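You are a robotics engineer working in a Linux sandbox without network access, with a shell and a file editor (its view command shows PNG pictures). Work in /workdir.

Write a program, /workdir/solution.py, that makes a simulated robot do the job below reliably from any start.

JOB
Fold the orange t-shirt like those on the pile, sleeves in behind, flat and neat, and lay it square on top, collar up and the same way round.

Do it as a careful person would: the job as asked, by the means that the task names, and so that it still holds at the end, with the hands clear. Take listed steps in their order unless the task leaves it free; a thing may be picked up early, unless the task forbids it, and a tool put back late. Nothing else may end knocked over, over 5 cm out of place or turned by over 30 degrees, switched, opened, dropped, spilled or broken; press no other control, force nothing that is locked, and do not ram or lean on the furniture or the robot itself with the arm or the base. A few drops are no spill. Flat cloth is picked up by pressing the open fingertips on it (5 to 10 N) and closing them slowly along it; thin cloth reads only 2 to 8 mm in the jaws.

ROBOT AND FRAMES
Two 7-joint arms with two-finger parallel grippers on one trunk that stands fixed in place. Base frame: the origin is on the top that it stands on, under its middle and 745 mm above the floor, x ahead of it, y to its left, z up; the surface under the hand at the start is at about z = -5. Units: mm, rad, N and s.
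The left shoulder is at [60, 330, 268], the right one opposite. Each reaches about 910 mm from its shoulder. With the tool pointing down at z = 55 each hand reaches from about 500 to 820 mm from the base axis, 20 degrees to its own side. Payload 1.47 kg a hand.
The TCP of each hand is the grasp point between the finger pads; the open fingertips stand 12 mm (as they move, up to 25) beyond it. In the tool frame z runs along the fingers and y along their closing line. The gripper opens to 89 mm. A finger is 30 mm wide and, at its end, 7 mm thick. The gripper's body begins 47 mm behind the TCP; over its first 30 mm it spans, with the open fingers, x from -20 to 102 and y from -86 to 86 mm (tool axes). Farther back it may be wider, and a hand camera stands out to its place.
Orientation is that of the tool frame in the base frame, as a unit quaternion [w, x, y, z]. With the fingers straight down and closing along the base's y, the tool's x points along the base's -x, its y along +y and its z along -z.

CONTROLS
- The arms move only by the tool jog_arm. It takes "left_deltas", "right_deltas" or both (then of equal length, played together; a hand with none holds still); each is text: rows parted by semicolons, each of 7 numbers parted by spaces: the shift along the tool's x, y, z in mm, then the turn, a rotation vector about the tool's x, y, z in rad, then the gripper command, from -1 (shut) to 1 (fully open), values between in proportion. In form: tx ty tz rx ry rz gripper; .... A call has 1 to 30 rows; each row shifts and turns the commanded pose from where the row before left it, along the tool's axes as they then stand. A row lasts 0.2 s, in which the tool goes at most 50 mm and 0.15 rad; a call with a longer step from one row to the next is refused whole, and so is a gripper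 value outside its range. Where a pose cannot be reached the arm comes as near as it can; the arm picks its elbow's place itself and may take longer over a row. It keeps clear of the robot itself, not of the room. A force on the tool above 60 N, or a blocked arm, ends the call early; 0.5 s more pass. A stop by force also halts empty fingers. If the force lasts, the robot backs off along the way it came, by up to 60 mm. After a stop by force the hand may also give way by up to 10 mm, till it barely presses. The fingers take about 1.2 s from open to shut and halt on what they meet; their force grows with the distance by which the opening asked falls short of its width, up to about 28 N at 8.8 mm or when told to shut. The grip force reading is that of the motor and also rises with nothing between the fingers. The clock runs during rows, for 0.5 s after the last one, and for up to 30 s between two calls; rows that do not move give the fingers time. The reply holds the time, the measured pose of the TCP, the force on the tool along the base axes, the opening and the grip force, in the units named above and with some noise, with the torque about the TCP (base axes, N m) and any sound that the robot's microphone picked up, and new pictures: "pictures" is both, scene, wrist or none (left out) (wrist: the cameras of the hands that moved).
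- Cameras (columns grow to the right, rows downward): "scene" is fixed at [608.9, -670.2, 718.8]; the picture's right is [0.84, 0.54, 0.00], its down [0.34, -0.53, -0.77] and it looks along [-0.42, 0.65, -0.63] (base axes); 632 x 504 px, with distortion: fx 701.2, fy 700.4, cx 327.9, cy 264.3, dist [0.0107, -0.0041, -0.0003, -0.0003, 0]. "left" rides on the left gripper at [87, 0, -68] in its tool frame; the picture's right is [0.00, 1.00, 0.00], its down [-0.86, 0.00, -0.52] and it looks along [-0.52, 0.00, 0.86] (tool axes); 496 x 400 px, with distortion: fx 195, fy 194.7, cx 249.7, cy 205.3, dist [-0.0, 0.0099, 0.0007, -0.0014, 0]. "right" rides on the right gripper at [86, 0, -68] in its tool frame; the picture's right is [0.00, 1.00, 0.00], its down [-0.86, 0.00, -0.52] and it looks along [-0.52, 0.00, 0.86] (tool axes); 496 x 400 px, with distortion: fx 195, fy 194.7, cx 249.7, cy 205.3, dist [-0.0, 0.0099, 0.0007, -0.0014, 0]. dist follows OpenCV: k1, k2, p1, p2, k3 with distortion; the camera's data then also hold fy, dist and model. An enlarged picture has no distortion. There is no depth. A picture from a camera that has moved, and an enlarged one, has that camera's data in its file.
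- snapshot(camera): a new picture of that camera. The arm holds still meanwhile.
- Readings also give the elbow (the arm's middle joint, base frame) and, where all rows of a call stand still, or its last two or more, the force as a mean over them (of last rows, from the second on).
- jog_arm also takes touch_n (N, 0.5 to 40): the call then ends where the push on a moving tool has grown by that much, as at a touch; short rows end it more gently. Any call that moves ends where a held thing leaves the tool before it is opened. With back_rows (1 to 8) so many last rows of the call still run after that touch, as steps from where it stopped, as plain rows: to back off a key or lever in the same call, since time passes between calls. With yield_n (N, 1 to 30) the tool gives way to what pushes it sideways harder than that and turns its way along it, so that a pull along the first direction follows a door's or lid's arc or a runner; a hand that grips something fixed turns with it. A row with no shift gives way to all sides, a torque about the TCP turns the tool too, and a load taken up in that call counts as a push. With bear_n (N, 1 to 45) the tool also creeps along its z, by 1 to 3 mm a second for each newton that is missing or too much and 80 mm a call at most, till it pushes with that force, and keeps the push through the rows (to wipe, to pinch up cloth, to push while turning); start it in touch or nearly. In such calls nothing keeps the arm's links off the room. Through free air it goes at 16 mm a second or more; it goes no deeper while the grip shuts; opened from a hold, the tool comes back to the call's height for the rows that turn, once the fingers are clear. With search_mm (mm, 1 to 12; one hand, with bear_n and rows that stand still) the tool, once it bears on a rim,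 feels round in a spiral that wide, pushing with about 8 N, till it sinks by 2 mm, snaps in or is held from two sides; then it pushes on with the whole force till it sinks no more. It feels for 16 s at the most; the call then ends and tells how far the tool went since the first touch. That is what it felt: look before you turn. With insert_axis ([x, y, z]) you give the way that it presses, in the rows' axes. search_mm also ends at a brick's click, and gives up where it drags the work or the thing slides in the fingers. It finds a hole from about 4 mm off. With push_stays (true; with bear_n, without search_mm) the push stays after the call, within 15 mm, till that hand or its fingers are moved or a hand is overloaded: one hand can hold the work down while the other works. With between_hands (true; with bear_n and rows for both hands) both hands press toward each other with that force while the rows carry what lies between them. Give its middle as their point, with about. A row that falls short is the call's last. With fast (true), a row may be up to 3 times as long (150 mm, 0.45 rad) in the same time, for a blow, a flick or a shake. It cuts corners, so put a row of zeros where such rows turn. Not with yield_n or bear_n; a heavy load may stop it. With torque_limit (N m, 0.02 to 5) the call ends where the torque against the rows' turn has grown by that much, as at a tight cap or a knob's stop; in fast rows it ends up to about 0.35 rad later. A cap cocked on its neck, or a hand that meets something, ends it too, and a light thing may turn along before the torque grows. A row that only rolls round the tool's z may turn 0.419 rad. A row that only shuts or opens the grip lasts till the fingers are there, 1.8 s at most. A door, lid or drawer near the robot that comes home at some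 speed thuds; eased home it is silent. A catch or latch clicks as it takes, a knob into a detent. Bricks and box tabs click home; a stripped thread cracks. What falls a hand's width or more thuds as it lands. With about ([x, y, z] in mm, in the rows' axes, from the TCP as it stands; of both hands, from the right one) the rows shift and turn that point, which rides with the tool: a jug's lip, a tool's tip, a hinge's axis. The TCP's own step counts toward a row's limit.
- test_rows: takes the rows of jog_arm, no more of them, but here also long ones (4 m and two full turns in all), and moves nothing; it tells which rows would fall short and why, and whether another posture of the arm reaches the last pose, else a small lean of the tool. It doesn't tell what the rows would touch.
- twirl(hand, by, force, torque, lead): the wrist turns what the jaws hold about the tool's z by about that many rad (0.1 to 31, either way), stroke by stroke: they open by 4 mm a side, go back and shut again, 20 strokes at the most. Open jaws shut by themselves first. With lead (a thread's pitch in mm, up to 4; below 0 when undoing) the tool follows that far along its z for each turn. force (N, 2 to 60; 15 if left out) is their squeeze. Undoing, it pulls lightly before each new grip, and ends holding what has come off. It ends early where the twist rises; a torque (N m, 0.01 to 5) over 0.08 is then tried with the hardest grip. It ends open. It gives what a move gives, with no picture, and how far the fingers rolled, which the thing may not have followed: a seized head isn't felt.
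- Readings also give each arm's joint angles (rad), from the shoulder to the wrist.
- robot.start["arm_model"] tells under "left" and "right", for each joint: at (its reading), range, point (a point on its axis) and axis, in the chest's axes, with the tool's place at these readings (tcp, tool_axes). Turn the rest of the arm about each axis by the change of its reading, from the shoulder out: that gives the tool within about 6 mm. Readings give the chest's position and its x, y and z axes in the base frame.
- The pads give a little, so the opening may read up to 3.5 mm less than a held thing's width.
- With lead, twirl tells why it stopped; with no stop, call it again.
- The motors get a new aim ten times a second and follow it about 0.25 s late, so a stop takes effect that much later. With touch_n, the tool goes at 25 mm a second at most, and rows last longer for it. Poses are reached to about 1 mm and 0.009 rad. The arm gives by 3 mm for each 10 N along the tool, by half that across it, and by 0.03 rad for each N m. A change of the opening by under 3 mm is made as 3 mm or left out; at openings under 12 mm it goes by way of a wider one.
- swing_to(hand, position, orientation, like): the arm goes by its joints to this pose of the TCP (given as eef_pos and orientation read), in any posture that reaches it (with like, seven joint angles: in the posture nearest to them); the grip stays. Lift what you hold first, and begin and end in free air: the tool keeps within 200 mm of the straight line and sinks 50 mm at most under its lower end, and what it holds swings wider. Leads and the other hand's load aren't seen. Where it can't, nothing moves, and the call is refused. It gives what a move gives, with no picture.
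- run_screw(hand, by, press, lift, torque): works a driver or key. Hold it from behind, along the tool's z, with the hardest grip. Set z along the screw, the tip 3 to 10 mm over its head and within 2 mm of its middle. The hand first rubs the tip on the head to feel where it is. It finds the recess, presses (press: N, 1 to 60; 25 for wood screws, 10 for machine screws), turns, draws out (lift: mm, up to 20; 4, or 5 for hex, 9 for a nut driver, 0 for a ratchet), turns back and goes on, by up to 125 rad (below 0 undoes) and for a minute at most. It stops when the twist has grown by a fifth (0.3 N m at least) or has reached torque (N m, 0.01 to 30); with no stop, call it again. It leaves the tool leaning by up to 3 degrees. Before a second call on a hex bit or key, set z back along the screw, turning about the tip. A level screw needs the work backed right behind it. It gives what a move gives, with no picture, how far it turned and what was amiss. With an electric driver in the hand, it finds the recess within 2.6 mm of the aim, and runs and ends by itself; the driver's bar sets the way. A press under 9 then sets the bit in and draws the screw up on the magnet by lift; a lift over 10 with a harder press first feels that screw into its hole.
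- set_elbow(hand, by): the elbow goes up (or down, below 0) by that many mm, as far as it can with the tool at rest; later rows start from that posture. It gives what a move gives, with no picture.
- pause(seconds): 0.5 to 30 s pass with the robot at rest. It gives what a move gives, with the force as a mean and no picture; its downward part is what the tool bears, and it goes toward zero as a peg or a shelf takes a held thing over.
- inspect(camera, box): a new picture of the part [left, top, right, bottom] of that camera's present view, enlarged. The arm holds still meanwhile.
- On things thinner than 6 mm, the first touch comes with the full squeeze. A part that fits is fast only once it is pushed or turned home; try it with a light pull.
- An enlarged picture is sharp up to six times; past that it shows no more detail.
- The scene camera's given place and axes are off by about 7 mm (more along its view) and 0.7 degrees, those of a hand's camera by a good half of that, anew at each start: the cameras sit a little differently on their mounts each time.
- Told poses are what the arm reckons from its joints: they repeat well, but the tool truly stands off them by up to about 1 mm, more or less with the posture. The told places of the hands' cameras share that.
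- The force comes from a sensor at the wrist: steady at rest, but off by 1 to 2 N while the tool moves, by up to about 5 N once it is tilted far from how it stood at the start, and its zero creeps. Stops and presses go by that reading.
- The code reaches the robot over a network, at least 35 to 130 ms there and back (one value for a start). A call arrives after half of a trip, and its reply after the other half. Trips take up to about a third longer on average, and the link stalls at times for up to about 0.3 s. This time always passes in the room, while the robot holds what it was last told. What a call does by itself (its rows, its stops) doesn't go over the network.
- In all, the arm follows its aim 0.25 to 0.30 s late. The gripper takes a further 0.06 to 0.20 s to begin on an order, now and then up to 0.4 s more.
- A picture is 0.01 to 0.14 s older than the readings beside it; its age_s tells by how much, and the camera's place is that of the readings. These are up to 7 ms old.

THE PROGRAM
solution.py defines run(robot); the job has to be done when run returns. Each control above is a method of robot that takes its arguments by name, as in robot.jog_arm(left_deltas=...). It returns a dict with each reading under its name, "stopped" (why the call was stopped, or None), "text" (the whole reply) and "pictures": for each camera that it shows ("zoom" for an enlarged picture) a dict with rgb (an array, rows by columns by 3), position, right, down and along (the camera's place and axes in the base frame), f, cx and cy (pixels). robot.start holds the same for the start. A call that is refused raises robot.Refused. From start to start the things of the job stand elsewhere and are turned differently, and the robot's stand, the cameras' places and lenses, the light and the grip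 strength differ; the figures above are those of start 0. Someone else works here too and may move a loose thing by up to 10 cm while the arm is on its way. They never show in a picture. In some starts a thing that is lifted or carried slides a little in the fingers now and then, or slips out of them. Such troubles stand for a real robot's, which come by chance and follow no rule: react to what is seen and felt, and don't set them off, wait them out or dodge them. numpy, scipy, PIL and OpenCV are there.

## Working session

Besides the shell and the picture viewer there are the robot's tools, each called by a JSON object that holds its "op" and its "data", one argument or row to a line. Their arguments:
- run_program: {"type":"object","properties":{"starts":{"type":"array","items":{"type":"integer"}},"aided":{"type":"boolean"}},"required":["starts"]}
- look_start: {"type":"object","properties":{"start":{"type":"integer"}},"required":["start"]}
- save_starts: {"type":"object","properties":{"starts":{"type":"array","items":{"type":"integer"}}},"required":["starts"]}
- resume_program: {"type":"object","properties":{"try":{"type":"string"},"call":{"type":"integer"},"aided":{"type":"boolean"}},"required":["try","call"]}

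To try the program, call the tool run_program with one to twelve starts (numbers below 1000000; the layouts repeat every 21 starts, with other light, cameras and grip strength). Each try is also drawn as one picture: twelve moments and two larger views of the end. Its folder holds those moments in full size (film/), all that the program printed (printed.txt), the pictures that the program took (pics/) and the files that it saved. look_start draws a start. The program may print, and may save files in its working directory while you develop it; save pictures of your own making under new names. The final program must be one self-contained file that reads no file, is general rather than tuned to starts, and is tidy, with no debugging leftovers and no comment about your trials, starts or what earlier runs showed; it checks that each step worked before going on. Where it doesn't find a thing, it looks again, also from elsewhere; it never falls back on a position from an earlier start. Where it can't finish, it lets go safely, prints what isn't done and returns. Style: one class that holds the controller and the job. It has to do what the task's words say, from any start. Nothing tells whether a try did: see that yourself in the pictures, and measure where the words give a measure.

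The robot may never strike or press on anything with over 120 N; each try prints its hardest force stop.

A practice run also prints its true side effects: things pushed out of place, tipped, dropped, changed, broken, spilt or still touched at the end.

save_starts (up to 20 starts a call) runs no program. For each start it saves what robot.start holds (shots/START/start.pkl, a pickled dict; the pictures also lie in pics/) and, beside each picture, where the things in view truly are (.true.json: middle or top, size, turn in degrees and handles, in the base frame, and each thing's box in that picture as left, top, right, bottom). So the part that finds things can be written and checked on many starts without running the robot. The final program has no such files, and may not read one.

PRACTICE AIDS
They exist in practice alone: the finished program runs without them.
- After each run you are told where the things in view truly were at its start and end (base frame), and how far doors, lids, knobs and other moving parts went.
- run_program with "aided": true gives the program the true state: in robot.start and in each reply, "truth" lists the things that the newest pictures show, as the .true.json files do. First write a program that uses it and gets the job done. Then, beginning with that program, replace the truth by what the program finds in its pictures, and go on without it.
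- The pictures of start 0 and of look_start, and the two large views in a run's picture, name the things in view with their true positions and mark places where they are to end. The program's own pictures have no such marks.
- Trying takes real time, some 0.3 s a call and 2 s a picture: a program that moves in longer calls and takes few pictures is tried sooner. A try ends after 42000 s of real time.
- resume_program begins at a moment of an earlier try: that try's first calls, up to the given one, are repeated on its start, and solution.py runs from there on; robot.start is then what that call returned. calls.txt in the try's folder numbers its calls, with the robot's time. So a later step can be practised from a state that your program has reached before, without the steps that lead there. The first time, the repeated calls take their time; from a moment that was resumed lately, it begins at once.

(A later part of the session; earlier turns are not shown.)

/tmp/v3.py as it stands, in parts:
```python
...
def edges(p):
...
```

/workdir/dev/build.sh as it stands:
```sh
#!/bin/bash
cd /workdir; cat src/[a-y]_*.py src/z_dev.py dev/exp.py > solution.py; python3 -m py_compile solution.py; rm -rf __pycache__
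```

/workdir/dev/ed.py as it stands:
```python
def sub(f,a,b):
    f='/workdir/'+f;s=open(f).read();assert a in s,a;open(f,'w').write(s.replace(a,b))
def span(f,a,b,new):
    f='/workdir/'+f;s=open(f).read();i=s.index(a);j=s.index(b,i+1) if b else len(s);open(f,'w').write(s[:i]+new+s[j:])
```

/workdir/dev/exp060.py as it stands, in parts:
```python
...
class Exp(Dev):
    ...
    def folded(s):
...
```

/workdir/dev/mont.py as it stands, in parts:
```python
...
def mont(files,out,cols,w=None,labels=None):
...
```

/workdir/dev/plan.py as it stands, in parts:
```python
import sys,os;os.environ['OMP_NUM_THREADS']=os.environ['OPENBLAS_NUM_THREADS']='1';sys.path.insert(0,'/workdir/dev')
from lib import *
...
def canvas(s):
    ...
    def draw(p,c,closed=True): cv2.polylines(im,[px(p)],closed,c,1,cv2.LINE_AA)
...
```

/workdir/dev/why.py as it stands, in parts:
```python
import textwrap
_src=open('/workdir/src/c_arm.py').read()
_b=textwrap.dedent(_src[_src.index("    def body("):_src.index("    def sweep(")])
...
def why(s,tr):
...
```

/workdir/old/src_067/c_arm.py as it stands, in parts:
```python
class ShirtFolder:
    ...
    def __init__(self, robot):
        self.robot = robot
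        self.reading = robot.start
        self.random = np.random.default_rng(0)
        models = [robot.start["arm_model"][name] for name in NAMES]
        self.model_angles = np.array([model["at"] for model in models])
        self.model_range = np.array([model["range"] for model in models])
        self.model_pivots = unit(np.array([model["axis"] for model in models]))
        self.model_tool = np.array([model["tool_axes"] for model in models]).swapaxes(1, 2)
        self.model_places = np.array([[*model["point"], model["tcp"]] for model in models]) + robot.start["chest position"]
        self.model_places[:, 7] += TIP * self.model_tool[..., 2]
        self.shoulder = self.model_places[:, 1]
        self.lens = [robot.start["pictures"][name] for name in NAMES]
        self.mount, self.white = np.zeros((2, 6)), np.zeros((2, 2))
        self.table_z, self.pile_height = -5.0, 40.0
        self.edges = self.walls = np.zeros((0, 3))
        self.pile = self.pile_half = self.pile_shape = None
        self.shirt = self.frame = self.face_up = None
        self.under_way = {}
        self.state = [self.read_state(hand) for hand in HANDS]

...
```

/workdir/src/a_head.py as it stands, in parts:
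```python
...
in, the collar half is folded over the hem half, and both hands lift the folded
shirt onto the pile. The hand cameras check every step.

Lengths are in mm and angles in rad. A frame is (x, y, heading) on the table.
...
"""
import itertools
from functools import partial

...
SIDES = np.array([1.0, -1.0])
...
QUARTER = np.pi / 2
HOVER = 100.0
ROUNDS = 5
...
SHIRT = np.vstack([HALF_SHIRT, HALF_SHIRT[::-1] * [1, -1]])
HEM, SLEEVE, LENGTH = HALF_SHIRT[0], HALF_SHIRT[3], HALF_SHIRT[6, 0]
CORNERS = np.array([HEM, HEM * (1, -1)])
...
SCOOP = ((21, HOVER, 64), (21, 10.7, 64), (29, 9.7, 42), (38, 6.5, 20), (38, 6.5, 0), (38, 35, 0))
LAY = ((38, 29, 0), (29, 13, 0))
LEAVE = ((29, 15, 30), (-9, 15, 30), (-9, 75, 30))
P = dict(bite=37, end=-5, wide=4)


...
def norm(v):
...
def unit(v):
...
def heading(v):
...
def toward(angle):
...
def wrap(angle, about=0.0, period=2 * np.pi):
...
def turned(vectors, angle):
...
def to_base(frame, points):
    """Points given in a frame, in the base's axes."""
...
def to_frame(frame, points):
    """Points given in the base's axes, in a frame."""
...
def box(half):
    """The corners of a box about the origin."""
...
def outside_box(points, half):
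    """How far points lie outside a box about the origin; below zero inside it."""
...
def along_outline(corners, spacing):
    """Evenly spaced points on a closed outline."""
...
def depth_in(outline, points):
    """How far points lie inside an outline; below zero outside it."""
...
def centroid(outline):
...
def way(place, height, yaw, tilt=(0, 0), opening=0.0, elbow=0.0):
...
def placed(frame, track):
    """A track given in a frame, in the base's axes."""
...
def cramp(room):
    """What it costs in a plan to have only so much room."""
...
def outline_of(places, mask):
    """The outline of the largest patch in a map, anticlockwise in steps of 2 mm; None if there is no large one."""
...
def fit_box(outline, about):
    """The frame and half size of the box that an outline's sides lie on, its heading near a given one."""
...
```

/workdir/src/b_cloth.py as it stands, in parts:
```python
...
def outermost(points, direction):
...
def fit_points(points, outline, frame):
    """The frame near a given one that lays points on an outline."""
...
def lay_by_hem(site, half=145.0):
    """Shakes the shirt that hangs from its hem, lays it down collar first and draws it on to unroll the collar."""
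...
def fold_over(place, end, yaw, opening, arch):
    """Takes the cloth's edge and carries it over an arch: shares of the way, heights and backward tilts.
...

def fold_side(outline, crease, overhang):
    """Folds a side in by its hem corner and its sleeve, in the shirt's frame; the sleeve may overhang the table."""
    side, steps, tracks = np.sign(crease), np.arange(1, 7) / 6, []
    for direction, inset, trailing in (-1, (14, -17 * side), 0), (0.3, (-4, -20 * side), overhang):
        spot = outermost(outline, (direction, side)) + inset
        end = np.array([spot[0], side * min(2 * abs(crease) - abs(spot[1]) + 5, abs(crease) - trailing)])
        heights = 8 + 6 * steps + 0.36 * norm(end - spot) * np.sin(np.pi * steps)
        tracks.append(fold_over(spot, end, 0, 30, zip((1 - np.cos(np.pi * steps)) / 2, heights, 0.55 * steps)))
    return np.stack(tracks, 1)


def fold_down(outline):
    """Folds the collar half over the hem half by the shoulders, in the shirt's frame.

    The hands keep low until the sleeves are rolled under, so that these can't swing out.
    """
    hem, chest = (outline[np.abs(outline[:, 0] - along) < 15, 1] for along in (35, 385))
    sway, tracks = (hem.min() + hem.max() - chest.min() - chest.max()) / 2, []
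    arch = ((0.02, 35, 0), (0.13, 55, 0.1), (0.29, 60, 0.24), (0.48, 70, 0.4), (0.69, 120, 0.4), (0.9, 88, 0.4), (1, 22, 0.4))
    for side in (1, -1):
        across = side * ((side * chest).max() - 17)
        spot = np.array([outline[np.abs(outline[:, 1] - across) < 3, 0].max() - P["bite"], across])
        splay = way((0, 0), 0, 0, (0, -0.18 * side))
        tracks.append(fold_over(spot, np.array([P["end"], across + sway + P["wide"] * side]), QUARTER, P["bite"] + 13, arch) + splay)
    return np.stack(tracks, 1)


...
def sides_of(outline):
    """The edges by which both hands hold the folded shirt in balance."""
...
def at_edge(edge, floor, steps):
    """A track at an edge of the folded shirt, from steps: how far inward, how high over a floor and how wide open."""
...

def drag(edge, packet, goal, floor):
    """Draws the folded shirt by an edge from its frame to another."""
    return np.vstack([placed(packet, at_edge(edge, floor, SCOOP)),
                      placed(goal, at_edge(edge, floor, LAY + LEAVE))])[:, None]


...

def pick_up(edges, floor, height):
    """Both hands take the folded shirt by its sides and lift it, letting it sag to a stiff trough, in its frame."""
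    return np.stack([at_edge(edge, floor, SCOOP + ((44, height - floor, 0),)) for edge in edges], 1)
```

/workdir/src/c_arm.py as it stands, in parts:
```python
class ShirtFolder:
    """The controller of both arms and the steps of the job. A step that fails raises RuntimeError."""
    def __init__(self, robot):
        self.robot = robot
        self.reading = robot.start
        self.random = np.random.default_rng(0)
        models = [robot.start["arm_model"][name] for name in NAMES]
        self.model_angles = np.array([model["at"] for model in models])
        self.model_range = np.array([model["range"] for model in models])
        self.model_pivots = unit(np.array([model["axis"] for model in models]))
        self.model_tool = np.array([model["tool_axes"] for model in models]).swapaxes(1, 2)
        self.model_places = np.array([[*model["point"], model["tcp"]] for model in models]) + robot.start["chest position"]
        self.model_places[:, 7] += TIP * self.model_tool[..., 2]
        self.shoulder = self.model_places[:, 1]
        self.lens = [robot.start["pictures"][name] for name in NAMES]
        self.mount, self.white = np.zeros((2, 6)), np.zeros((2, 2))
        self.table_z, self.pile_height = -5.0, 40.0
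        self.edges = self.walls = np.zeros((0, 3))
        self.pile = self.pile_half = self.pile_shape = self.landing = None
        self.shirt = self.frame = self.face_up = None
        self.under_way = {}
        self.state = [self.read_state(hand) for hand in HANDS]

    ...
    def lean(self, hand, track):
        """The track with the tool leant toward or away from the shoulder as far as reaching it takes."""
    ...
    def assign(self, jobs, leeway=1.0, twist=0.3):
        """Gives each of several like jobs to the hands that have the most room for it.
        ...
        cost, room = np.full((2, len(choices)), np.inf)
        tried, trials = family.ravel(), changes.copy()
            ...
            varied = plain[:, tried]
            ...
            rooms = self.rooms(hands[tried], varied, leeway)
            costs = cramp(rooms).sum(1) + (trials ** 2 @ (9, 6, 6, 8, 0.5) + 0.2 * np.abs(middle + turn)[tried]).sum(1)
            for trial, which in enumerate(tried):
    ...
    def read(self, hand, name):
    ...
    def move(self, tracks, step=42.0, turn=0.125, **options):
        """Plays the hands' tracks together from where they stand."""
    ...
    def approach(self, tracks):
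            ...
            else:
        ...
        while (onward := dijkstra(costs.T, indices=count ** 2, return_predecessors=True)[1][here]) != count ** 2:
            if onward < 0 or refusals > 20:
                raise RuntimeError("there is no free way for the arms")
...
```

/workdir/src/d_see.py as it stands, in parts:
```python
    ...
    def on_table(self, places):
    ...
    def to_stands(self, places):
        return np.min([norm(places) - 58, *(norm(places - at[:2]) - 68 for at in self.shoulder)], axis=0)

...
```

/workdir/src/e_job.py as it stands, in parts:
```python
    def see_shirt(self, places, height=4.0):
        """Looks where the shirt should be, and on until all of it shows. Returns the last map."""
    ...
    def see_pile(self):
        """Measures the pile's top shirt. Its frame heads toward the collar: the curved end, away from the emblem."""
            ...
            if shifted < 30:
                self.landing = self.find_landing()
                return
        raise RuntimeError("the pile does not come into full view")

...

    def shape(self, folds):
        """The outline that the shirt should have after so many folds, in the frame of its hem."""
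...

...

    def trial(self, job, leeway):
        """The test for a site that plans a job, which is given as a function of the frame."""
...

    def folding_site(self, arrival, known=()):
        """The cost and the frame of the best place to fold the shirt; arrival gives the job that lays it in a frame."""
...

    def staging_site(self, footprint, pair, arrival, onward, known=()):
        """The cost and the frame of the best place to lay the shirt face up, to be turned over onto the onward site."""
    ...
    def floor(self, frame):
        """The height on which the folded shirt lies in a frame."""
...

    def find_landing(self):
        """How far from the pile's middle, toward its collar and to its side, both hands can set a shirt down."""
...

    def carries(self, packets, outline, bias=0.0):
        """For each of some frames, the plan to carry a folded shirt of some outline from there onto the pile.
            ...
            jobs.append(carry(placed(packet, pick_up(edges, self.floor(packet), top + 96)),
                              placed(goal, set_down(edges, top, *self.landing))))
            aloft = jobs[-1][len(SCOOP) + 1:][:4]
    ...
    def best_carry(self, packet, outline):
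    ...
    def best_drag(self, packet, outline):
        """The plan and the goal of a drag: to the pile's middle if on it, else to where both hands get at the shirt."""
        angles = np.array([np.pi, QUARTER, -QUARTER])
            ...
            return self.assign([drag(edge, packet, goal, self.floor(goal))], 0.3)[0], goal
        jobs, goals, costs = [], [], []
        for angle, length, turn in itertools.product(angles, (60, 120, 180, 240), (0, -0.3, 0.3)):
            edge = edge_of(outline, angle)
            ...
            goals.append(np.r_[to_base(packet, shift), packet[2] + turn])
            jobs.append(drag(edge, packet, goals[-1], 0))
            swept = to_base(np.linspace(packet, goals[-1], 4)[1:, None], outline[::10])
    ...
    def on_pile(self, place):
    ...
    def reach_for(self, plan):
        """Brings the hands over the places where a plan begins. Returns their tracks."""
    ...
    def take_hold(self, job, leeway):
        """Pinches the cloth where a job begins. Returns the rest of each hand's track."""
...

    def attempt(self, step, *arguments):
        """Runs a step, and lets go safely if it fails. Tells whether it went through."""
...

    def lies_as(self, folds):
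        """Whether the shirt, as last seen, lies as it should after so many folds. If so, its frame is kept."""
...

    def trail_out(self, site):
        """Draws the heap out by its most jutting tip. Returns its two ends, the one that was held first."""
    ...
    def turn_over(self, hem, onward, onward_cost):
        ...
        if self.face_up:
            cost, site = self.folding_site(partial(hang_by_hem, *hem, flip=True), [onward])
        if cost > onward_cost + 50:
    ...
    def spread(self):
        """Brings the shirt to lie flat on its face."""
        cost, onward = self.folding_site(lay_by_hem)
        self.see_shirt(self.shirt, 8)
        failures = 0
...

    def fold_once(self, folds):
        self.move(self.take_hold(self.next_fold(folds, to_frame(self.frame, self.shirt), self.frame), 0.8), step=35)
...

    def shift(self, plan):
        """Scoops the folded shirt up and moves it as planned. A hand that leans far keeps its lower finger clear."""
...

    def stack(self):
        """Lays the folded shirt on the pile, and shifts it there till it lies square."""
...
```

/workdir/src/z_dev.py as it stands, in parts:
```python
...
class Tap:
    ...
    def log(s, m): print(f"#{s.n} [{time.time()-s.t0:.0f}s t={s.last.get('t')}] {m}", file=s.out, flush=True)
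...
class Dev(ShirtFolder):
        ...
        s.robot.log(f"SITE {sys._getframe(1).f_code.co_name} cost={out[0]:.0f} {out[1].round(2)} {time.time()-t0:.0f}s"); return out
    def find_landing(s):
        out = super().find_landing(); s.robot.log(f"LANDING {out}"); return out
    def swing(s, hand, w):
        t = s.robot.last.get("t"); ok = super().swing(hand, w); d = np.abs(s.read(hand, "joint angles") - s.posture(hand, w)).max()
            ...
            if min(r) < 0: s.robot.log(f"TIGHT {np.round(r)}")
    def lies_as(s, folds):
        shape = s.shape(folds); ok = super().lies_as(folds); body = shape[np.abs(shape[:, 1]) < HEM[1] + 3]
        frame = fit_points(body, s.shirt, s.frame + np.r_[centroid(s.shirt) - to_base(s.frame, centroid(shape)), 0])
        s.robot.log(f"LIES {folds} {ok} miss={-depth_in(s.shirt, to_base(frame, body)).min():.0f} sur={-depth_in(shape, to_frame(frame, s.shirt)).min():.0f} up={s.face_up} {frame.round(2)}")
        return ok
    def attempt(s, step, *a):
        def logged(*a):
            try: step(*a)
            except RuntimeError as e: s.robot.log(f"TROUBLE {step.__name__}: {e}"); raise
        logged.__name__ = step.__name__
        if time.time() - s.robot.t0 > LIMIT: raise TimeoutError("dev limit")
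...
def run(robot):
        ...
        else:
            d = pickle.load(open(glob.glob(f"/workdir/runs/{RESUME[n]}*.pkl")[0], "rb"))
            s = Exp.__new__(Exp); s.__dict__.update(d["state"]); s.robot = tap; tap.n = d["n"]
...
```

```bash
cd /workdir && cat > /tmp/e1.py <<'E'
import sys;sys.path.insert(0,'/workdir/dev')
from ed import *
A,B,C,D,E_='src/a_head.py','src/b_cloth.py','src/c_arm.py','src/d_see.py','src/e_job.py'
sub(A,'import itertools\n','import copy\nimport itertools\n')
sub(A,'''shirt onto the pile. The hand cameras check every step.
''','''shirt onto the pile. A pile that is in the way or out of reach is slid along
first, and back at the end. The hand cameras check every step.
''')
sub(A,'''LAY = ((38, 29, 0), (29, 13, 0))
LEAVE = ((29, 15, 30), (-9, 15, 30), (-9, 75, 30))
P = dict(bite=37, end=-5, wide=4)
''','''LAY = ((38, 29, 0), (31, 13, 0), (31, 15, 30), (-9, 15, 30), (-9, 75, 30))
''')
span(B,'def fold_side(','def fold_down(','''def fold_flap(place, across):
    """Takes the cloth at a place and lays it over sideways, in the shirt's frame."""
    end, steps = np.array([place[0], across]), np.arange(1, 7) / 6
    heights = 8 + 6 * steps + 0.36 * norm(end - place) * np.sin(np.pi * steps)
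    return fold_over(place, end, 0, 30, zip((1 - np.cos(np.pi * steps)) / 2, heights, 0.55 * steps))


def fold_side(outline, crease):
    """Folds a side in by its hem corner and its sleeve, in the shirt's frame."""
    side = np.sign(crease)
    corner = outermost(outline, (-1, side)) + (14, -17 * side)
    sleeve = outermost(outline, (0.3, side)) + (-4, -20 * side)
    return np.stack([fold_flap(corner, 2 * crease - corner[1] - 3 * side), fold_flap(sleeve, 2 * crease - sleeve[1])], 1)


def tuck(tip, crease):
    """Folds in a tip that sticks out beyond a crease, in the shirt's frame."""
    side, jut = np.sign(crease), abs(tip[1] - crease)
    spot = tip - (0, side * min(20, jut - 3))
    return fold_flap(spot, spot[1] - side * (35 + 1.3 * jut))[:, None]


''')
sub(B,'- P["bite"], across])','- 32, across])')
sub(B,'np.array([P["end"], across + sway + P["wide"] * side]), QUARTER, P["bite"] + 13, arch)','np.array([-10, across + sway + 3 * side]), QUARTER, 45, arch)')
span(B,'def drag(','def pick_up(','''def drag(edge, packet, goal):
    """Draws the folded shirt over the table by an edge, from its frame to another."""
    return np.vstack([placed(packet, at_edge(edge, 0, SCOOP)), placed(goal, at_edge(edge, 0, LAY))])[:, None]


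def set_down(edges, floor):
    """Both hands lower the folded shirt, fold first, and pull it taut, in the frame in which it is to lie."""
    job = np.stack([at_edge(edge, floor, ((44, 90, 0), (44, 56, 0)) + LAY) for edge in edges], 1)
    job[:3, :, 0] -= [[30], [30], [10]]
    return job


''')
s=open('/workdir/'+B).read().rstrip('\n')
open('/workdir/'+B,'w').write(s+'''


def push(half, start, goal):
    """Slides the pile from one frame to another, with both fingertips against the side of its lowest shirt."""
    angle = QUARTER * np.round(heading(-to_frame(start, goal[:2])) / QUARTER)
    steps = ((50, HOVER), (42, 4), (10, 4), (42, 8), (50, HOVER))
    track = placed(np.r_[toward(angle) * half, angle], [way((gap, 0), height, 0, (-0.38, 0), 60) for gap, height in steps])
    return np.vstack([placed(start, track[:2]), placed(goal, track[2:])])[:, None]


''')
sub(C,'self.pile = self.pile_half = self.pile_shape = self.landing = None','self.pile = self.pile_half = self.pile_shape = None\n        self.slid = np.zeros(3)')
sub(C,'(9, 6, 6, 8, 0.5)','(9, 6, 6, 8, 1.2)')
sub(C,'refusals > 20','refusals > 12')
sub(D,'*(norm(places - at[:2]) - 68 for at in self.shoulder)','*(outside_box(places - at[:2], 45) - 20 for at in self.shoulder)')
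sub(E_,'''                self.landing = self.find_landing()
''','')
span(E_,'    def shape(','    def trial(','''    def crease(self):
        """How far from the shirt's middle its sides are folded in; it spreads a little once it is doubled."""
        return self.pile_half[1] - 6

    def shape(self, folds):
        """The outline that the shirt should have after so many folds, in the frame of its hem."""
        if folds == 3:
            return along_outline(box((LENGTH / 4, self.pile_half[1])) + (LENGTH / 4 - 20, 0), 4)
        outline = along_outline(SHIRT, 4)
        for side in SIDES[:folds]:
            outline = along_outline(outline[side * outline[:, 1] < self.crease() + 2], 4)
        return outline

    def next_fold(self, folds, outline, frame):
        """The job that makes the next fold in a shirt that has some outline in the frame of its hem."""
        if folds == 2:
            return placed(frame, fold_down(outline))
        places = to_base(frame, outline)
        places -= np.maximum(places @ self.edges[:, :2].T - self.edges[:, 2] + 14, 0) @ self.edges[:, :2]
        return placed(frame, fold_side(to_frame(frame, places), SIDES[folds] * self.crease()))

''')
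span(E_,'    def folding_site(','    def staging_site(','''    def folding_site(self, arrival, departure, known=()):
        """The cost and the frame of the best place to fold the shirt.

        Arrival gives the job that lays it in a frame, and departure is the test for what follows the folding.
        """
        def overhang(frames):
            room = self.on_table(to_base(frames[:, None], [*CORNERS, SLEEVE, SLEEVE * (1, -1)]))
            return cramp(room + (15, 15, 65, 65)) @ (3, 3, 1.5, 1.5)

        folds = [self.trial(partial(self.next_fold, count, self.shape(count)), 0.8) for count in range(3)]
        pairs = [CORNERS, CORNERS + (LENGTH + 50, 0), np.array([HEM, SLEEVE]), np.array([HEM, SLEEVE]) * (1, -1)]
        tests = [overhang, self.trial(arrival, 1.0), *folds, departure]
        return self.site(SHIRT * (1.05, 1), pairs, tests, self.pile[2] + np.pi, known)

''')
span(E_,'    def find_landing(','    def carries(','''    def with_pile(self, frame):
        """A copy of the controller, to plan as if the pile stood in some frame."""
        planner = copy.copy(self)
        planner.pile = frame
        return planner

    def plan_push(self, start, goal):
        return self.with_pile(goal).assign([push(self.pile_half, start, goal)], 0.3, 0.05)[0]

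    def landing_cost(self, frame):
        job = placed(frame, set_down(sides_of(self.pile_shape), self.pile_height))
        return min(self.with_pile(frame).assign([job], 3, 0.05)[0][0] for _ in range(2))

    def berths(self):
        """The pile's frame and those to which it can be slid, and what it costs to lay the shirt on it in each."""
        frames, costs = [self.pile], [2 * self.landing_cost(self.pile)]
        for side, skew, length in itertools.product(range(4), (0, -0.2, 0.2), range(50, 251, 50)):
            goal = np.r_[to_base(self.pile, length * toward(side * QUARTER + skew)), self.pile[2]]
            swept = to_base(np.linspace(self.pile, goal, 6)[1:, None], self.pile_shape[::10]).reshape(-1, 2)
            room = np.min([self.to_stands(swept), self.on_table(swept) + 10, -depth_in(self.shirt, swept) - 15])
            if room > 8:
                pushes = self.plan_push(self.pile, goal)[0] + self.plan_push(goal, self.pile)[0]
                frames.append(goal)
                costs.append(0.2 * length + 80 * abs(skew) + 3 * cramp(room) + 2 * (pushes + self.landing_cost(goal)))
        return np.array(frames), np.array(costs)

    def departure(self, frames):
        """What it costs to get the shirt onto the pile from each of some frames in which it is folded."""
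        packets = np.c_[to_base(frames, centroid(self.shape(3))), frames[:, 2] + np.pi]
        return np.minimum([plan[0] for plan in self.carries(packets, along_outline(box(self.pile_half), 10))], 120)

''')
sub(E_,'set_down(edges, top, *self.landing)','set_down(edges, top)')
span(E_,'        """The plan and the goal of a drag','        jobs, goals, costs','''        """The plan and the goal of a drag to where both hands get at the folded shirt."""
''')
sub(E_,'itertools.product(angles, (60,','itertools.product((np.pi, QUARTER, -QUARTER), (60,')
sub(E_,'drag(edge, packet, goals[-1], 0)','drag(edge, packet, goals[-1])')
span(E_,'    def lies_as(','    def trail_out(','''    def slide_pile(self, goal):
        """Pushes the pile to a frame, unless it stands there, and sees how far it went."""
        for _ in range(3):
            start, load, stacked = self.pile, to_frame(self.pile, self.shirt), self.on_pile(centroid(self.shirt))
            if norm(goal[:2] - start[:2]) < 20:
                return
            goal = np.r_[goal[:2], wrap(goal[2], start[2])]
            (hand, track), = self.reach_for(self.plan_push(start, goal)).items()
            track[:, 2] += 30 * norm(self.lean(hand, track) - track)
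            self.move({hand: track[1:]}, step=20)
            self.pile = goal
            if stacked:
                self.see_shirt(to_base(goal, load), self.floor(goal) + 10)
                self.pile = fit_points(load, self.shirt, np.r_[centroid(self.shirt) - turned(centroid(load), goal[2]), goal[2]])
            else:
                self.see_pile()
            self.slid += np.r_[self.pile[:2] - start[:2], wrap(self.pile[2] - start[2])]
        raise RuntimeError("the pile does not slide to where it should stand")

    def make_room(self):
        """Slides the pile along if it leaves too little room for folding, or if a hand can't reach it."""
        def crowding(frames):
            rings = to_base(frames[:, None], along_outline(SHIRT, 45))
            room = outside_box(to_frame(berths[:, None, None], rings), self.pile_half)
            return costs[:, None] + cramp(room - 20).sum(2)

        berths, costs = self.berths()
        bare_table = self.with_pile(self.pile + (1e4, 0, 0))
        _, site = bare_table.folding_site(lay_by_hem, lambda frames: crowding(frames).min(0))
        self.slide_pile(berths[crowding(site[None]).argmin()])

    def lies_as(self, folds):
        """Whether the shirt, as last seen, lies as it should after so many folds. If so, its frame is kept."""
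        shape = self.shape(folds)
        body = shape[np.abs(shape[:, 1]) < HEM[1] + 3]
        guess = self.frame + np.r_[centroid(self.shirt) - to_base(self.frame, centroid(shape)), 0]
        frame = fit_points(body[self.on_table(to_base(guess, body)) > 15], self.shirt, guess)
        body = to_base(frame, body)
        missing = -depth_in(self.shirt, body[self.on_table(body) > 5]).min()
        surplus = -depth_in(shape, to_frame(frame, self.shirt[::2])).min()
        if missing > 32 or surplus > (28, 65, 65, 26)[folds] or self.on_table(body).min() < -40 or self.face_up != (folds == 3):
            return False
        self.frame = frame
        return True

''')
sub(E_,'flip=True), [onward])','flip=True), self.departure, [onward])')
sub(E_,'self.folding_site(lay_by_hem)\n        self.see_shirt','self.folding_site(lay_by_hem, self.departure)\n        self.see_shirt')
span(E_,'    def fold_once(','    def shift(','''    def fold_once(self, job):
        self.move(self.take_hold(job, 0.8), step=35)

    def fold(self):
        """Folds both sides in, tucks in what sticks out, and then folds the collar half over the hem half."""
        folds = tucks = 0
        for _ in range(10):
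            outline, side = to_frame(self.frame, self.shirt), SIDES[folds - 1]
            tip = outline[np.argmax(np.abs(outline[:, 1]))] if folds == 2 else outermost(outline, (0, side))
            if tucks < 2 * folds and abs(tip[1]) > self.crease() + 14:
                job, goal, tucks = placed(self.frame, tuck(tip, np.sign(tip[1]) * self.crease())), folds, tucks + 1
            else:
                job, goal = self.next_fold(folds, outline, self.frame), folds + 1
            goal = goal if self.attempt(self.fold_once, job) else folds
            self.see_shirt(to_base(self.frame, self.shape(goal)), (4, 8, 8, 14)[goal])
            if self.lies_as(folds + 1):
                folds += 1
            elif not self.lies_as(folds):
                break
            if folds == 3:
                return
        raise RuntimeError("a fold did not come out neatly")

    def packet(self):
        """The frame of the folded shirt, heading toward its collar, and its half size, which must be the pile's."""
        packet, half = fit_box(self.shirt, self.frame[2] + np.pi)
        if not self.lies_as(3) or np.abs(half - self.pile_half).max() > 12.5:
            raise RuntimeError("the folded shirt is out of shape")
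        return packet, half

''')
span(E_,'    def stack(',None,'''    def see_packet(self, frame):
        """Looks at the folded shirt, which should lie in a frame, and at what shows of the pile under it."""
        cells, warmth = self.see_shirt(to_base(frame, box(self.pile_half + 10)), self.floor(frame) + 10)
        rim = outline_of(cells, (warmth > 0.45) | (warmth < -0.3))
        bare = to_frame(self.pile, rim[depth_in(self.shirt, rim) < -8])
        if self.floor(centroid(self.shirt)) != self.floor(frame):
            self.see_shirt(self.shirt, self.floor(centroid(self.shirt)) + 10)
        elif self.floor(frame) and len(bare) > 30:
            back = fit_points(bare, self.pile_shape, np.zeros(3))
            self.pile = np.r_[to_base(self.pile, to_frame(back, np.zeros(2))), self.pile[2] - back[2]]

    def stack(self):
        """Lays the folded shirt on the pile, and lays it anew while it doesn't lie square."""
        packet, _ = self.packet()
        self.see_pile()
        if self.landing_cost(self.pile) > 70:
            berths, costs = self.berths()
            self.attempt(self.slide_pile, berths[costs.argmin()])
        for tolerance in (20, 20, 22, 24, 24, 24):
            outline = to_frame(packet, self.shirt)
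            plan, goal = self.best_carry(packet, outline), self.pile
            if plan[1] < 0 and not self.on_pile(packet[:2]):
                plan, goal = self.best_drag(packet, outline)
            if self.attempt(self.shift, plan):
                packet, self.frame[2] = goal, goal[2] + np.pi
            self.see_packet(packet)
            packet, half = self.packet()
            if np.abs(to_frame(self.pile, to_base(packet, box(half))) - box(self.pile_half)).max() < tolerance:
                return
        raise RuntimeError("the folded shirt does not come to lie square on the pile")

    def fold_and_stack(self):
        self.spread()
        self.fold()
        self.stack()

    def do_job(self):
        if not any(self.attempt(self.get_ready) for _ in range(3)):
            print("Not done: the shirt and the pile could not both be found, so nothing is folded.")
            return
        self.attempt(self.make_room)
        if any(self.attempt(self.fold_and_stack) for _ in range(ROUNDS)):
            print("Done: the orange shirt lies folded on the pile.")
        else:
            print("Not done: the orange shirt does not lie neatly folded on the pile.")
        if not any(self.attempt(self.slide_pile, self.pile - self.slid) for _ in range(3)):
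            print("Not done: the pile is not back in its place.")
''')
Z='src/z_dev.py'
sub(Z,'''    def find_landing(s):
        out = super().find_landing(); s.robot.log(f"LANDING {out}"); return out
''','''    def slide_pile(s, goal):
        s.robot.log(f"SLIDE {s.pile.round(2)} to {goal.round(2)}")
        try: super().slide_pile(goal)
        finally: s.robot.log(f"SLID {s.slid.round(2)} " + str([(t["name"][:5], t.get("centre"), t.get("yaw_deg", t.get("turn"))) for t in s.robot.last.get("truth", []) if t["name"][:4] in ("blue", "gree")]))
    def packet(s):
        p, h = fit_box(s.shirt, s.frame[2] + np.pi); s.robot.log(f"PACKET {to_frame(s.pile, p[:2]).round()} {wrap(p[2] - s.pile[2]):.2f} size {(2 * h).round()} of {(2 * s.pile_half).round()}")
        return super().packet()
''')
span(Z,'    def lies_as(s','    def attempt(s','''    def lies_as(s, folds):
        L = {}
        def prof(frame, event, arg):
            if event == "return" and frame.f_code.co_name == "lies_as": L.update(frame.f_locals)
        sys.setprofile(prof)
        try: ok = super().lies_as(folds)
        finally: sys.setprofile(None)
        s.robot.log(f"LIES {folds} {ok} miss={L['missing']:.0f} sur={L['surplus']:.0f} up={s.face_up} {L['frame'].round(2)}")
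        return ok
''')
E
python3 /tmp/e1.py; cat > dev/exp.py <<'E'
RESUME = {}; ROUNDS = 1
class Exp(Dev):
    def vary(s, n): pass
E
dev/build.sh; python3 - <<'E'
import pickle
d=pickle.load(open('/workdir/runs/068_start195/10_stack.pkl','rb'))
for t in d['truth']: print(t)
E
cat > dev/berth.py <<'E'
import sys;sys.path.insert(0,'/workdir/dev')
from plan import *
def one(i):
    s=room(i);im,draw=canvas(s);s.shirt=s.heap;s.pile_shape=along_outline(box(s.pile_half-3),2);t0=time.time();G=[]
    B=s.berths();t1=time.time();ShirtFolder.berths,keep=(lambda s:B),ShirtFolder.berths
    s.slide_pile=G.append;s.make_room();ShirtFolder.berths=keep;home=s.pile;s.pile=G[0];t2=time.time()
    c,F=s.folding_site(lay_by_hem,s.departure);draw(to_base(F,SHIRT),(0,120,255));draw(s.heap,(0,0,0));draw(to_base(s.pile,box(s.pile_half)),(255,0,0))
    k=norm(B[0]-G[0]).argmin();P=[s.plan_push(home,s.pile),s.plan_push(s.pile,home)] if k else []
    print(i,to_frame(home,s.pile[:2]).round(),f'n={len(B[0])} home {B[1][0]:.0f} berth {B[1][k]:.0f} site {c:.0f} dep {s.departure(F[None])[0]:.0f} land {s.landing_cost(s.pile):.0f} cpu {t1-t0:.0f} {t2-t1:.0f} over',(-s.on_table(to_base(F,[*CORNERS,SLEEVE,SLEEVE*(1,-1)]))).reshape(2,2).max(1).round(),*[f'{p[1]:.0f}/{p[0]:.0f}' for p in P],flush=True);return im
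import multiprocessing as mp
L=list(map(int,sys.argv[1:])) or range(20);mont(mp.Pool(2).map(one,L,1),'/workdir/dev/m.png',5,labels=list(map(str,L)))
E
timeout 570 python3 dev/berth.py 5 6 12 16
```

```text
{'name': 'orange t-shirt', 'centre': [482.0, -565.0, 48.0], 'corners': [[420.0, -686.0, 47.0], [598.0, -624.0, 60.0], [555.0, -446.0, 37.0], [366.0, -497.0, 36.0]], 'top_z': 77.0, 'own_corners': [[544.0, -510.0, 49.0], [565.0, -586.0, 47.0], [513.0, -523.0, 55.0], [529.0, -577.0, 42.0]], 'lies_open': 0.29, 'neck': [583.0, -531.0, 39.0]}
5 [  0. 150.] n=51 home 1 berth 114 site 1294 dep 120 land 1 cpu 42 19 over [-131. -111.] 2/22 4/19
6 [ 0. 50.] n=46 home 504 berth 130 site 104 dep 2 land 3 cpu 69 19 over [-85. -65.] -1/29 -0/28
12 [-100.    0.] n=26 home 8 berth 123 site 489 dep 120 land 0 cpu 22 17 over [-10.  41.] -0/27 0/24
16 [100.   0.] n=32 home 408 berth 136 site 181 dep 30 land 21 cpu 51 18 over [ -75. -161.] 3/20 2/21
```

```bash
cd /workdir && cat > /tmp/e2.py <<'E'
import sys;sys.path.insert(0,'/workdir/dev')
from ed import *
E_='src/e_job.py'
sub(E_,'''        return self.with_pile(goal).assign([push(self.pile_half, start, goal)], 0.3, 0.05)[0]
''','''        beyond = goal + np.r_[25 * unit(goal[:2] - start[:2]), 0]
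        return self.with_pile(beyond).assign([push(self.pile_half, start, goal)], 0.3, 0.05)[0]
''')
sub(E_,'''            rings = to_base(frames[:, None], along_outline(SHIRT, 45))
            room = outside_box(to_frame(berths[:, None, None], rings), self.pile_half)
''','''            cloth = to_base(frames[:, None], np.vstack([along_outline(SHIRT, 45), SHIRT * (0.5, 0.3) + (100, 0)]))
            room = outside_box(to_frame(berths[:, None, None], cloth), self.pile_half)
''')
sub(E_,'costs.append(0.2 * length','costs.append(70 + 0.2 * length')
E
python3 /tmp/e2.py; (python3 dev/berth.py > /tmp/berth.txt 2>&1; echo done) | cat; cat /tmp/berth.txt
```

```text
Still running in the background as job /tmp/bash_jobs.1000/7c7878bc85f0 (pid 15334).
```

```bash
cat /tmp/berth.txt
```

```text
1 [-0.  0.] n=35 home 7 berth 7 site 261 dep 120 land 4 cpu 20 18 over [ 0. -3.]
0 [0. 0.] n=40 home 23 berth 23 site 118 dep 27 land 6 cpu 40 18 over [ -86. -142.]
3 [-0.  0.] n=25 home 4 berth 4 site 245 dep 2 land 2 cpu 11 16 over [-18.  64.]
2 [150.  -0.] n=38 home 564 berth 105 site 160 dep 10 land 2 cpu 46 19 over [-211.  -69.] 26/0 26/0
4 [0. 0.] n=35 home 5 berth 5 site 74 dep 16 land 3 cpu 34 19 over [ -71. -158.]
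5 [  -0. -100.] n=51 home 1 berth 132 site 165 dep 2 land 0 cpu 24 20 over [-167.   52.] 24/0 12/20
7 [ 0. -0.] n=36 home 1 berth 1 site 131 dep 0 land 0 cpu 26 16 over [-63.  59.]
6 [ 0. 50.] n=46 home 504 berth 91 site 120 dep 2 land 3 cpu 50 18 over [-77. -75.] 20/2 24/0
8 [-0.  0.] n=37 home 1 berth 1 site 156 dep 1 land 0 cpu 18 18 over [-11.  11.]
9 [0. 0.] n=44 home 2 berth 2 site 61 dep 8 land 1 cpu 33 19 over [ -77. -150.]
10 [-0.  0.] n=17 home 6 berth 6 site 204 dep 120 land 2 cpu 12 15 over [-24.  36.]
12 [-0.  0.] n=26 home 8 berth 8 site 441 dep 120 land 4 cpu 15 17 over [ 1. 19.]
11 [-0.  0.] n=41 home 4 berth 4 site 93 dep 2 land 2 cpu 38 18 over [-12.  -4.]
13 [-0.  0.] n=38 home 1 berth 1 site 99 dep 0 land 0 cpu 19 17 over [-37.  32.]
14 [   0. -100.] n=43 home 1 berth 117 site 170 dep 5 land 0 cpu 24 16 over [-83.  56.] 27/0 14/13
15 [-196.  -40.] n=51 home 1 berth 133 site 112 dep 11 land 3 cpu 17 20 over [-70. -67.] 26/0 27/0
16 [100.   0.] n=32 home 408 berth 133 site 164 dep 40 land 21 cpu 45 21 over [-86. -84.] 20/2 27/0
17 [0. 0.] n=37 home 0 berth 0 site 98 dep 9 land 0 cpu 21 18 over [-115. -102.]
19 [-100.    0.] n=25 home 9 berth 96 site 365 dep 120 land 2 cpu 16 20 over [-278.    9.] 20/1 26/0
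18 [0. 0.] n=25 home 49 berth 49 site 259 dep 36 land 24 cpu 23 20 over [-203. -195.]
```

View /workdir/dev/m.png

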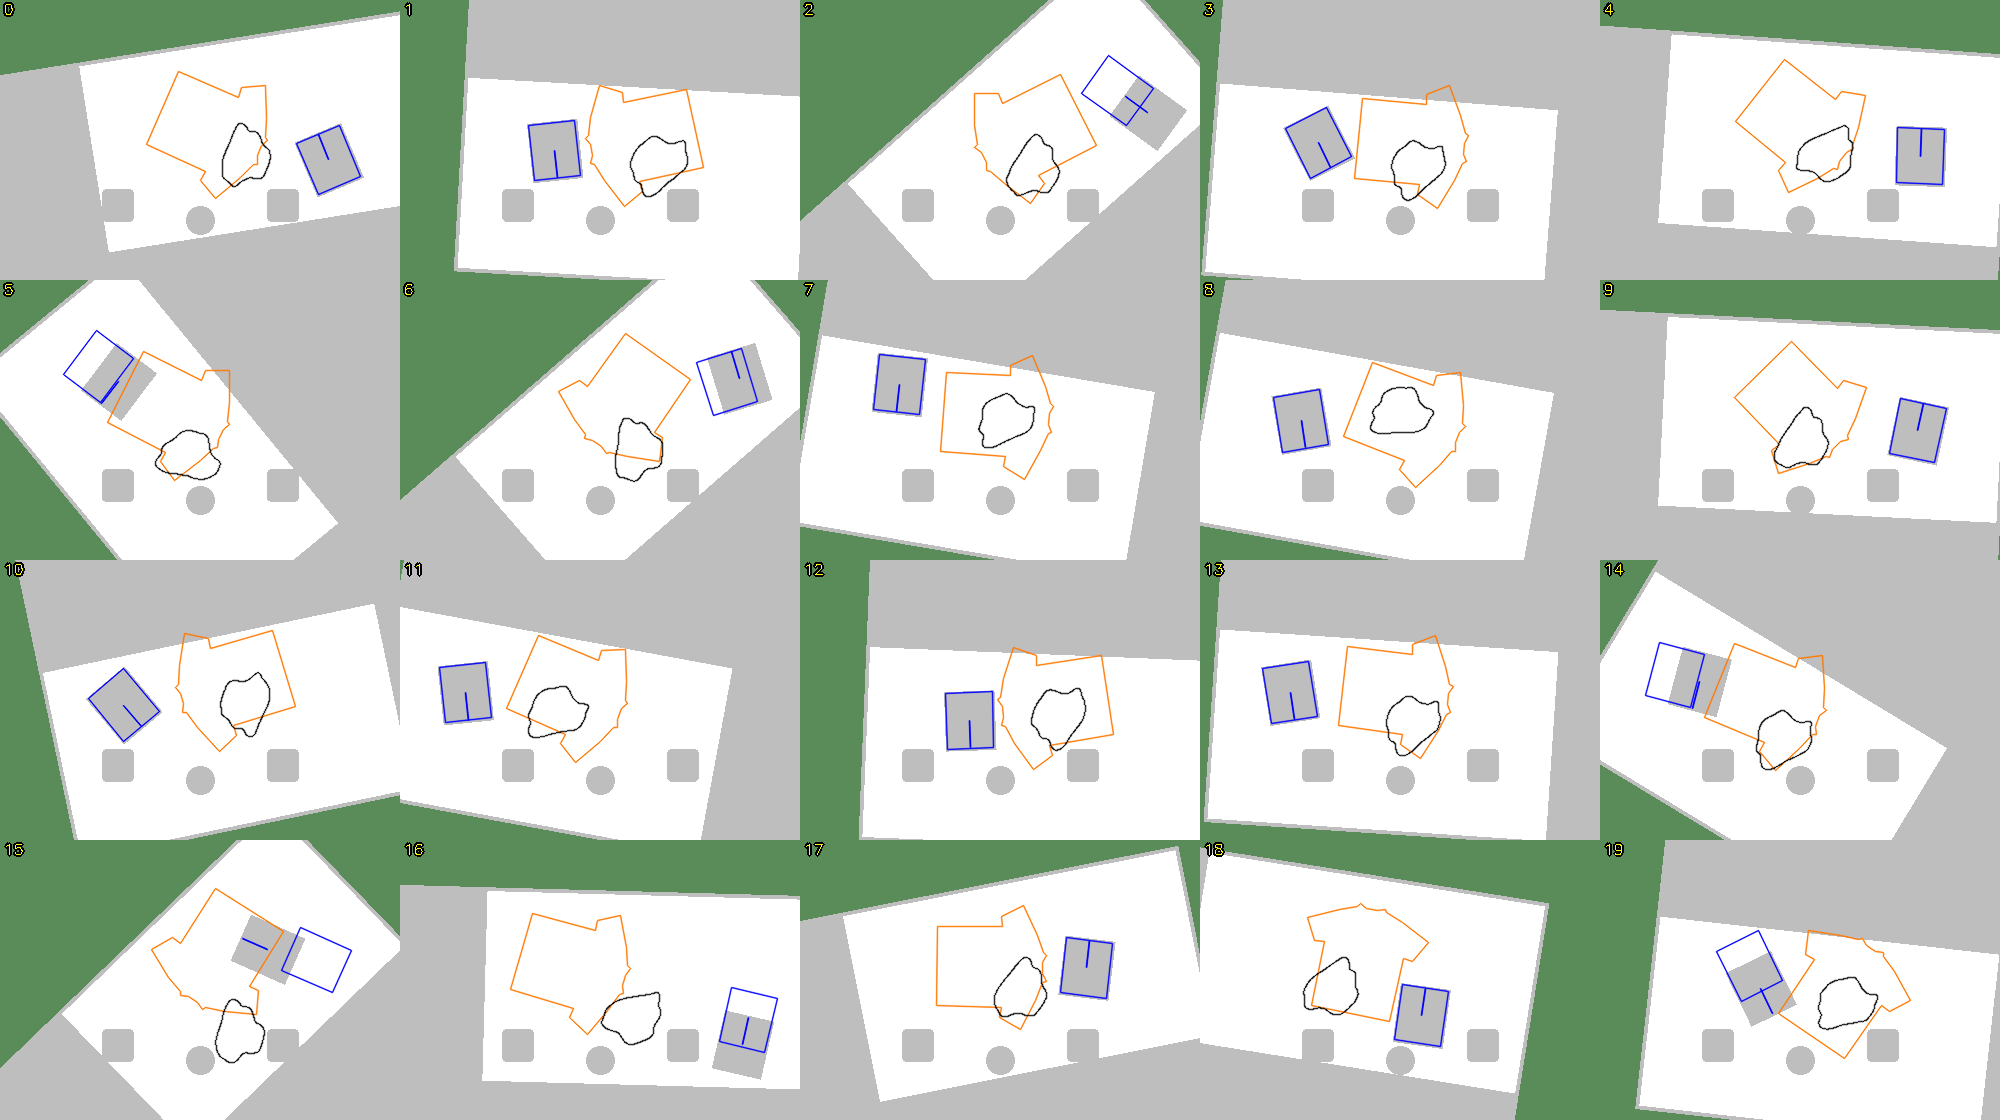

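```bash
cd /workdir && python3 - <<'E'
import sys;sys.path.insert(0,'/workdir/dev')
from ed import *
sub('src/e_job.py','return cramp(room + (15, 15, 65, 65)) @ (3, 3, 1.5, 1.5)','return 3 * cramp(room + (15, 15, 55, 55)).sum(1)')
E
cat > /tmp/b2.py <<'E'
import sys;sys.path.insert(0,'/workdir/dev')
from plan import *
def one(a):
    i,off=a;s=room(i);im,draw=canvas(s);s.shirt=s.heap;s.pile_shape=along_outline(box(s.pile_half-3),2);home=s.pile
    goal=np.r_[to_base(home,off),home[2]]
    swept = to_base(np.linspace(s.pile, goal, 6)[1:, None], s.pile_shape[::10]).reshape(-1, 2)
    rm=np.min([s.to_stands(swept), s.on_table(swept) + 10, -depth_in(s.shirt, swept) - 15],1)
    P=[s.plan_push(home,goal),s.plan_push(goal,home)];s.pile=goal
    c,F=s.folding_site(lay_by_hem,s.departure);draw(to_base(F,SHIRT),(0,120,255));draw(s.heap,(0,0,0));draw(to_base(s.pile,box(s.pile_half)),(255,0,0))
    Q=[s.assign([lay_by_hem(F)])[0]]+[s.assign([s.next_fold(k,s.shape(k),F)],.8)[0] for k in range(3)]
    print(a,rm.round(),f'site {c:.0f} dep {s.departure(F[None])[0]:.0f} land {s.landing_cost(s.pile):.0f} over',(-s.on_table(to_base(F,[*CORNERS,SLEEVE,SLEEVE*(1,-1)]))).reshape(2,2).max(1).round(),*[f'{p[1]:.0f}/{p[0]:.0f}' for p in P+Q],why(s.with_pile(home+(1e4,0,0)),P[1][2]),flush=True);return im
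import multiprocessing as mp
L=[(12,(0,0)),(12,(-20,-100)),(12,(-40,-200)),(12,(-50,-250)),(12,(-70,-330)),(19,(0,0)),(19,(-20,-100)),(19,(-100,-100)),(19,(-140,-200)),(3,(0,0)),(3,(-20,-100)),(1,(0,0)),(1,(-40,-200)),(10,(-20,-100)),(18,(200,-40))]
mont(mp.Pool(2).map(one,L,1),'/workdir/dev/m.png',5,labels=list(map(str,L)))
E
python3 /tmp/b2.py
```

```text
(12, (-20, -100)) [ 16. 162. 160.] site 309 dep 120 land 4 over [ 13. -10.] 25/0 5/21 12/20 16/13 16/6 11/19 L:lim3@2/9=5 L:wall11@0/9=14
(12, (0, 0)) [ 65. 175. 140.] site 544 dep 120 land 5 over [-17.  28.] 0/27 0/27 1/72 4/49 11/10 9/43 R:mast12@6/7=0 R:foot2@2/7=10 R:bracket2@2/7=10
(12, (-40, -200)) [ 16. 122. 180.] site 315 dep 120 land 6 over [7. 6.] 27/0 -42/350 9/25 15/13 18/6 11/21 L:wall11@0/11=-42 L:lim3@5/11=1 L:wall19@10/11=16 L:lean0@3/11=19
(12, (-50, -250)) [ 19.  71. 190.] site 321 dep 120 land 30 over [5. 1.] 20/1 -92/874 10/24 15/18 13/9 12/23 L:wall11@0/12=-92 L:lim3@5/12=2 L:wall19@11/12=17 L:lean0@3/12=18
(12, (-70, -330)) [ 19. -10. 206.] site 312 dep 120 land 187 over [  2. -13.] 16/4 -173/2144 11/23 15/15 10/12 11/20 L:wall11@0/14=-173 L:edge0@1/14=-53 L:lim3@7/14=2 L:lean0@3/14=17
(19, (0, 0)) [ 85. 115.  89.] site 429 dep 120 land 3 over [ 5. 17.] 1/24 2/24 3/42 12/28 6/18 13/32 L:lock0@4/7=10 L:bracket8@2/7=12
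(19, (-20, -100)) [  2. 123. 108.] site 386 dep 120 land 5 over [14. -6.] 25/0 -13/143 7/30 13/22 14/9 8/25 L:wall18@8/9=-5 L:lim3@3/9=-2 L:own2@1/9=11 L:lean0@3/9=12
(19, (-100, -100)) [ 58.  84. 117.] site 319 dep 5 land 2 over [-4. 53.] 11/9 17/3 8/24 11/14 16/12 0/41 
(19, (-140, -200)) [ 43.  67. 138.] site 243 dep 8 land 13 over [-32.  34.] 22/0 -29/247 10/15 16/14 -2/56 0/33 L:wall11@0/12=-29 L:wall18@11/12=-4 L:lim3@6/12=2 L:lean0@3/12=4
(3, (0, 0)) [ 51.  80. 152.] site 312 dep 2 land 2 over [-56.  43.] -21/187 -21/187 7/26 10/21 3/44 8/27 R:other3@0/7=-21
(3, (-20, -100)) [ 41.  87. 171.] site 227 dep 1 land 0 over [-10.  41.] 26/0 20/3 9/16 11/17 11/26 8/23 L:lim3@5/9=20
(1, (0, 0)) [ 46. 162. 189.] site 263 dep 120 land 4 over [-9. 12.] 0/25 0/25 15/14 11/17 14/11 12/19 R:other3@0/7=19
(1, (-40, -200)) [ 41.  64. 229.] site 251 dep 25 land 22 over [-6. 23.] 27/0 -89/838 9/31 13/15 10/31 8/15 L:wall11@0/11=-89 L:wall18@10/11=0 L:lim3@6/11=3
(10, (-20, -100)) [ -3.  74. 254.] site 188 dep 27 land 11 over [-32.  14.] 26/0 -29/261 13/11 18/14 18/5 9/21 L:wall11@0/9=-29 L:lim3@2/9=-3 L:lean0@2/9=18
(18, (200, -40)) [ 62. 188. 165.] site 250 dep 38 land 1 over [-163.  -76.] -30/225 8/19 7/23 16/9 19/6 3/36 L:wall6@0/11=16
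```

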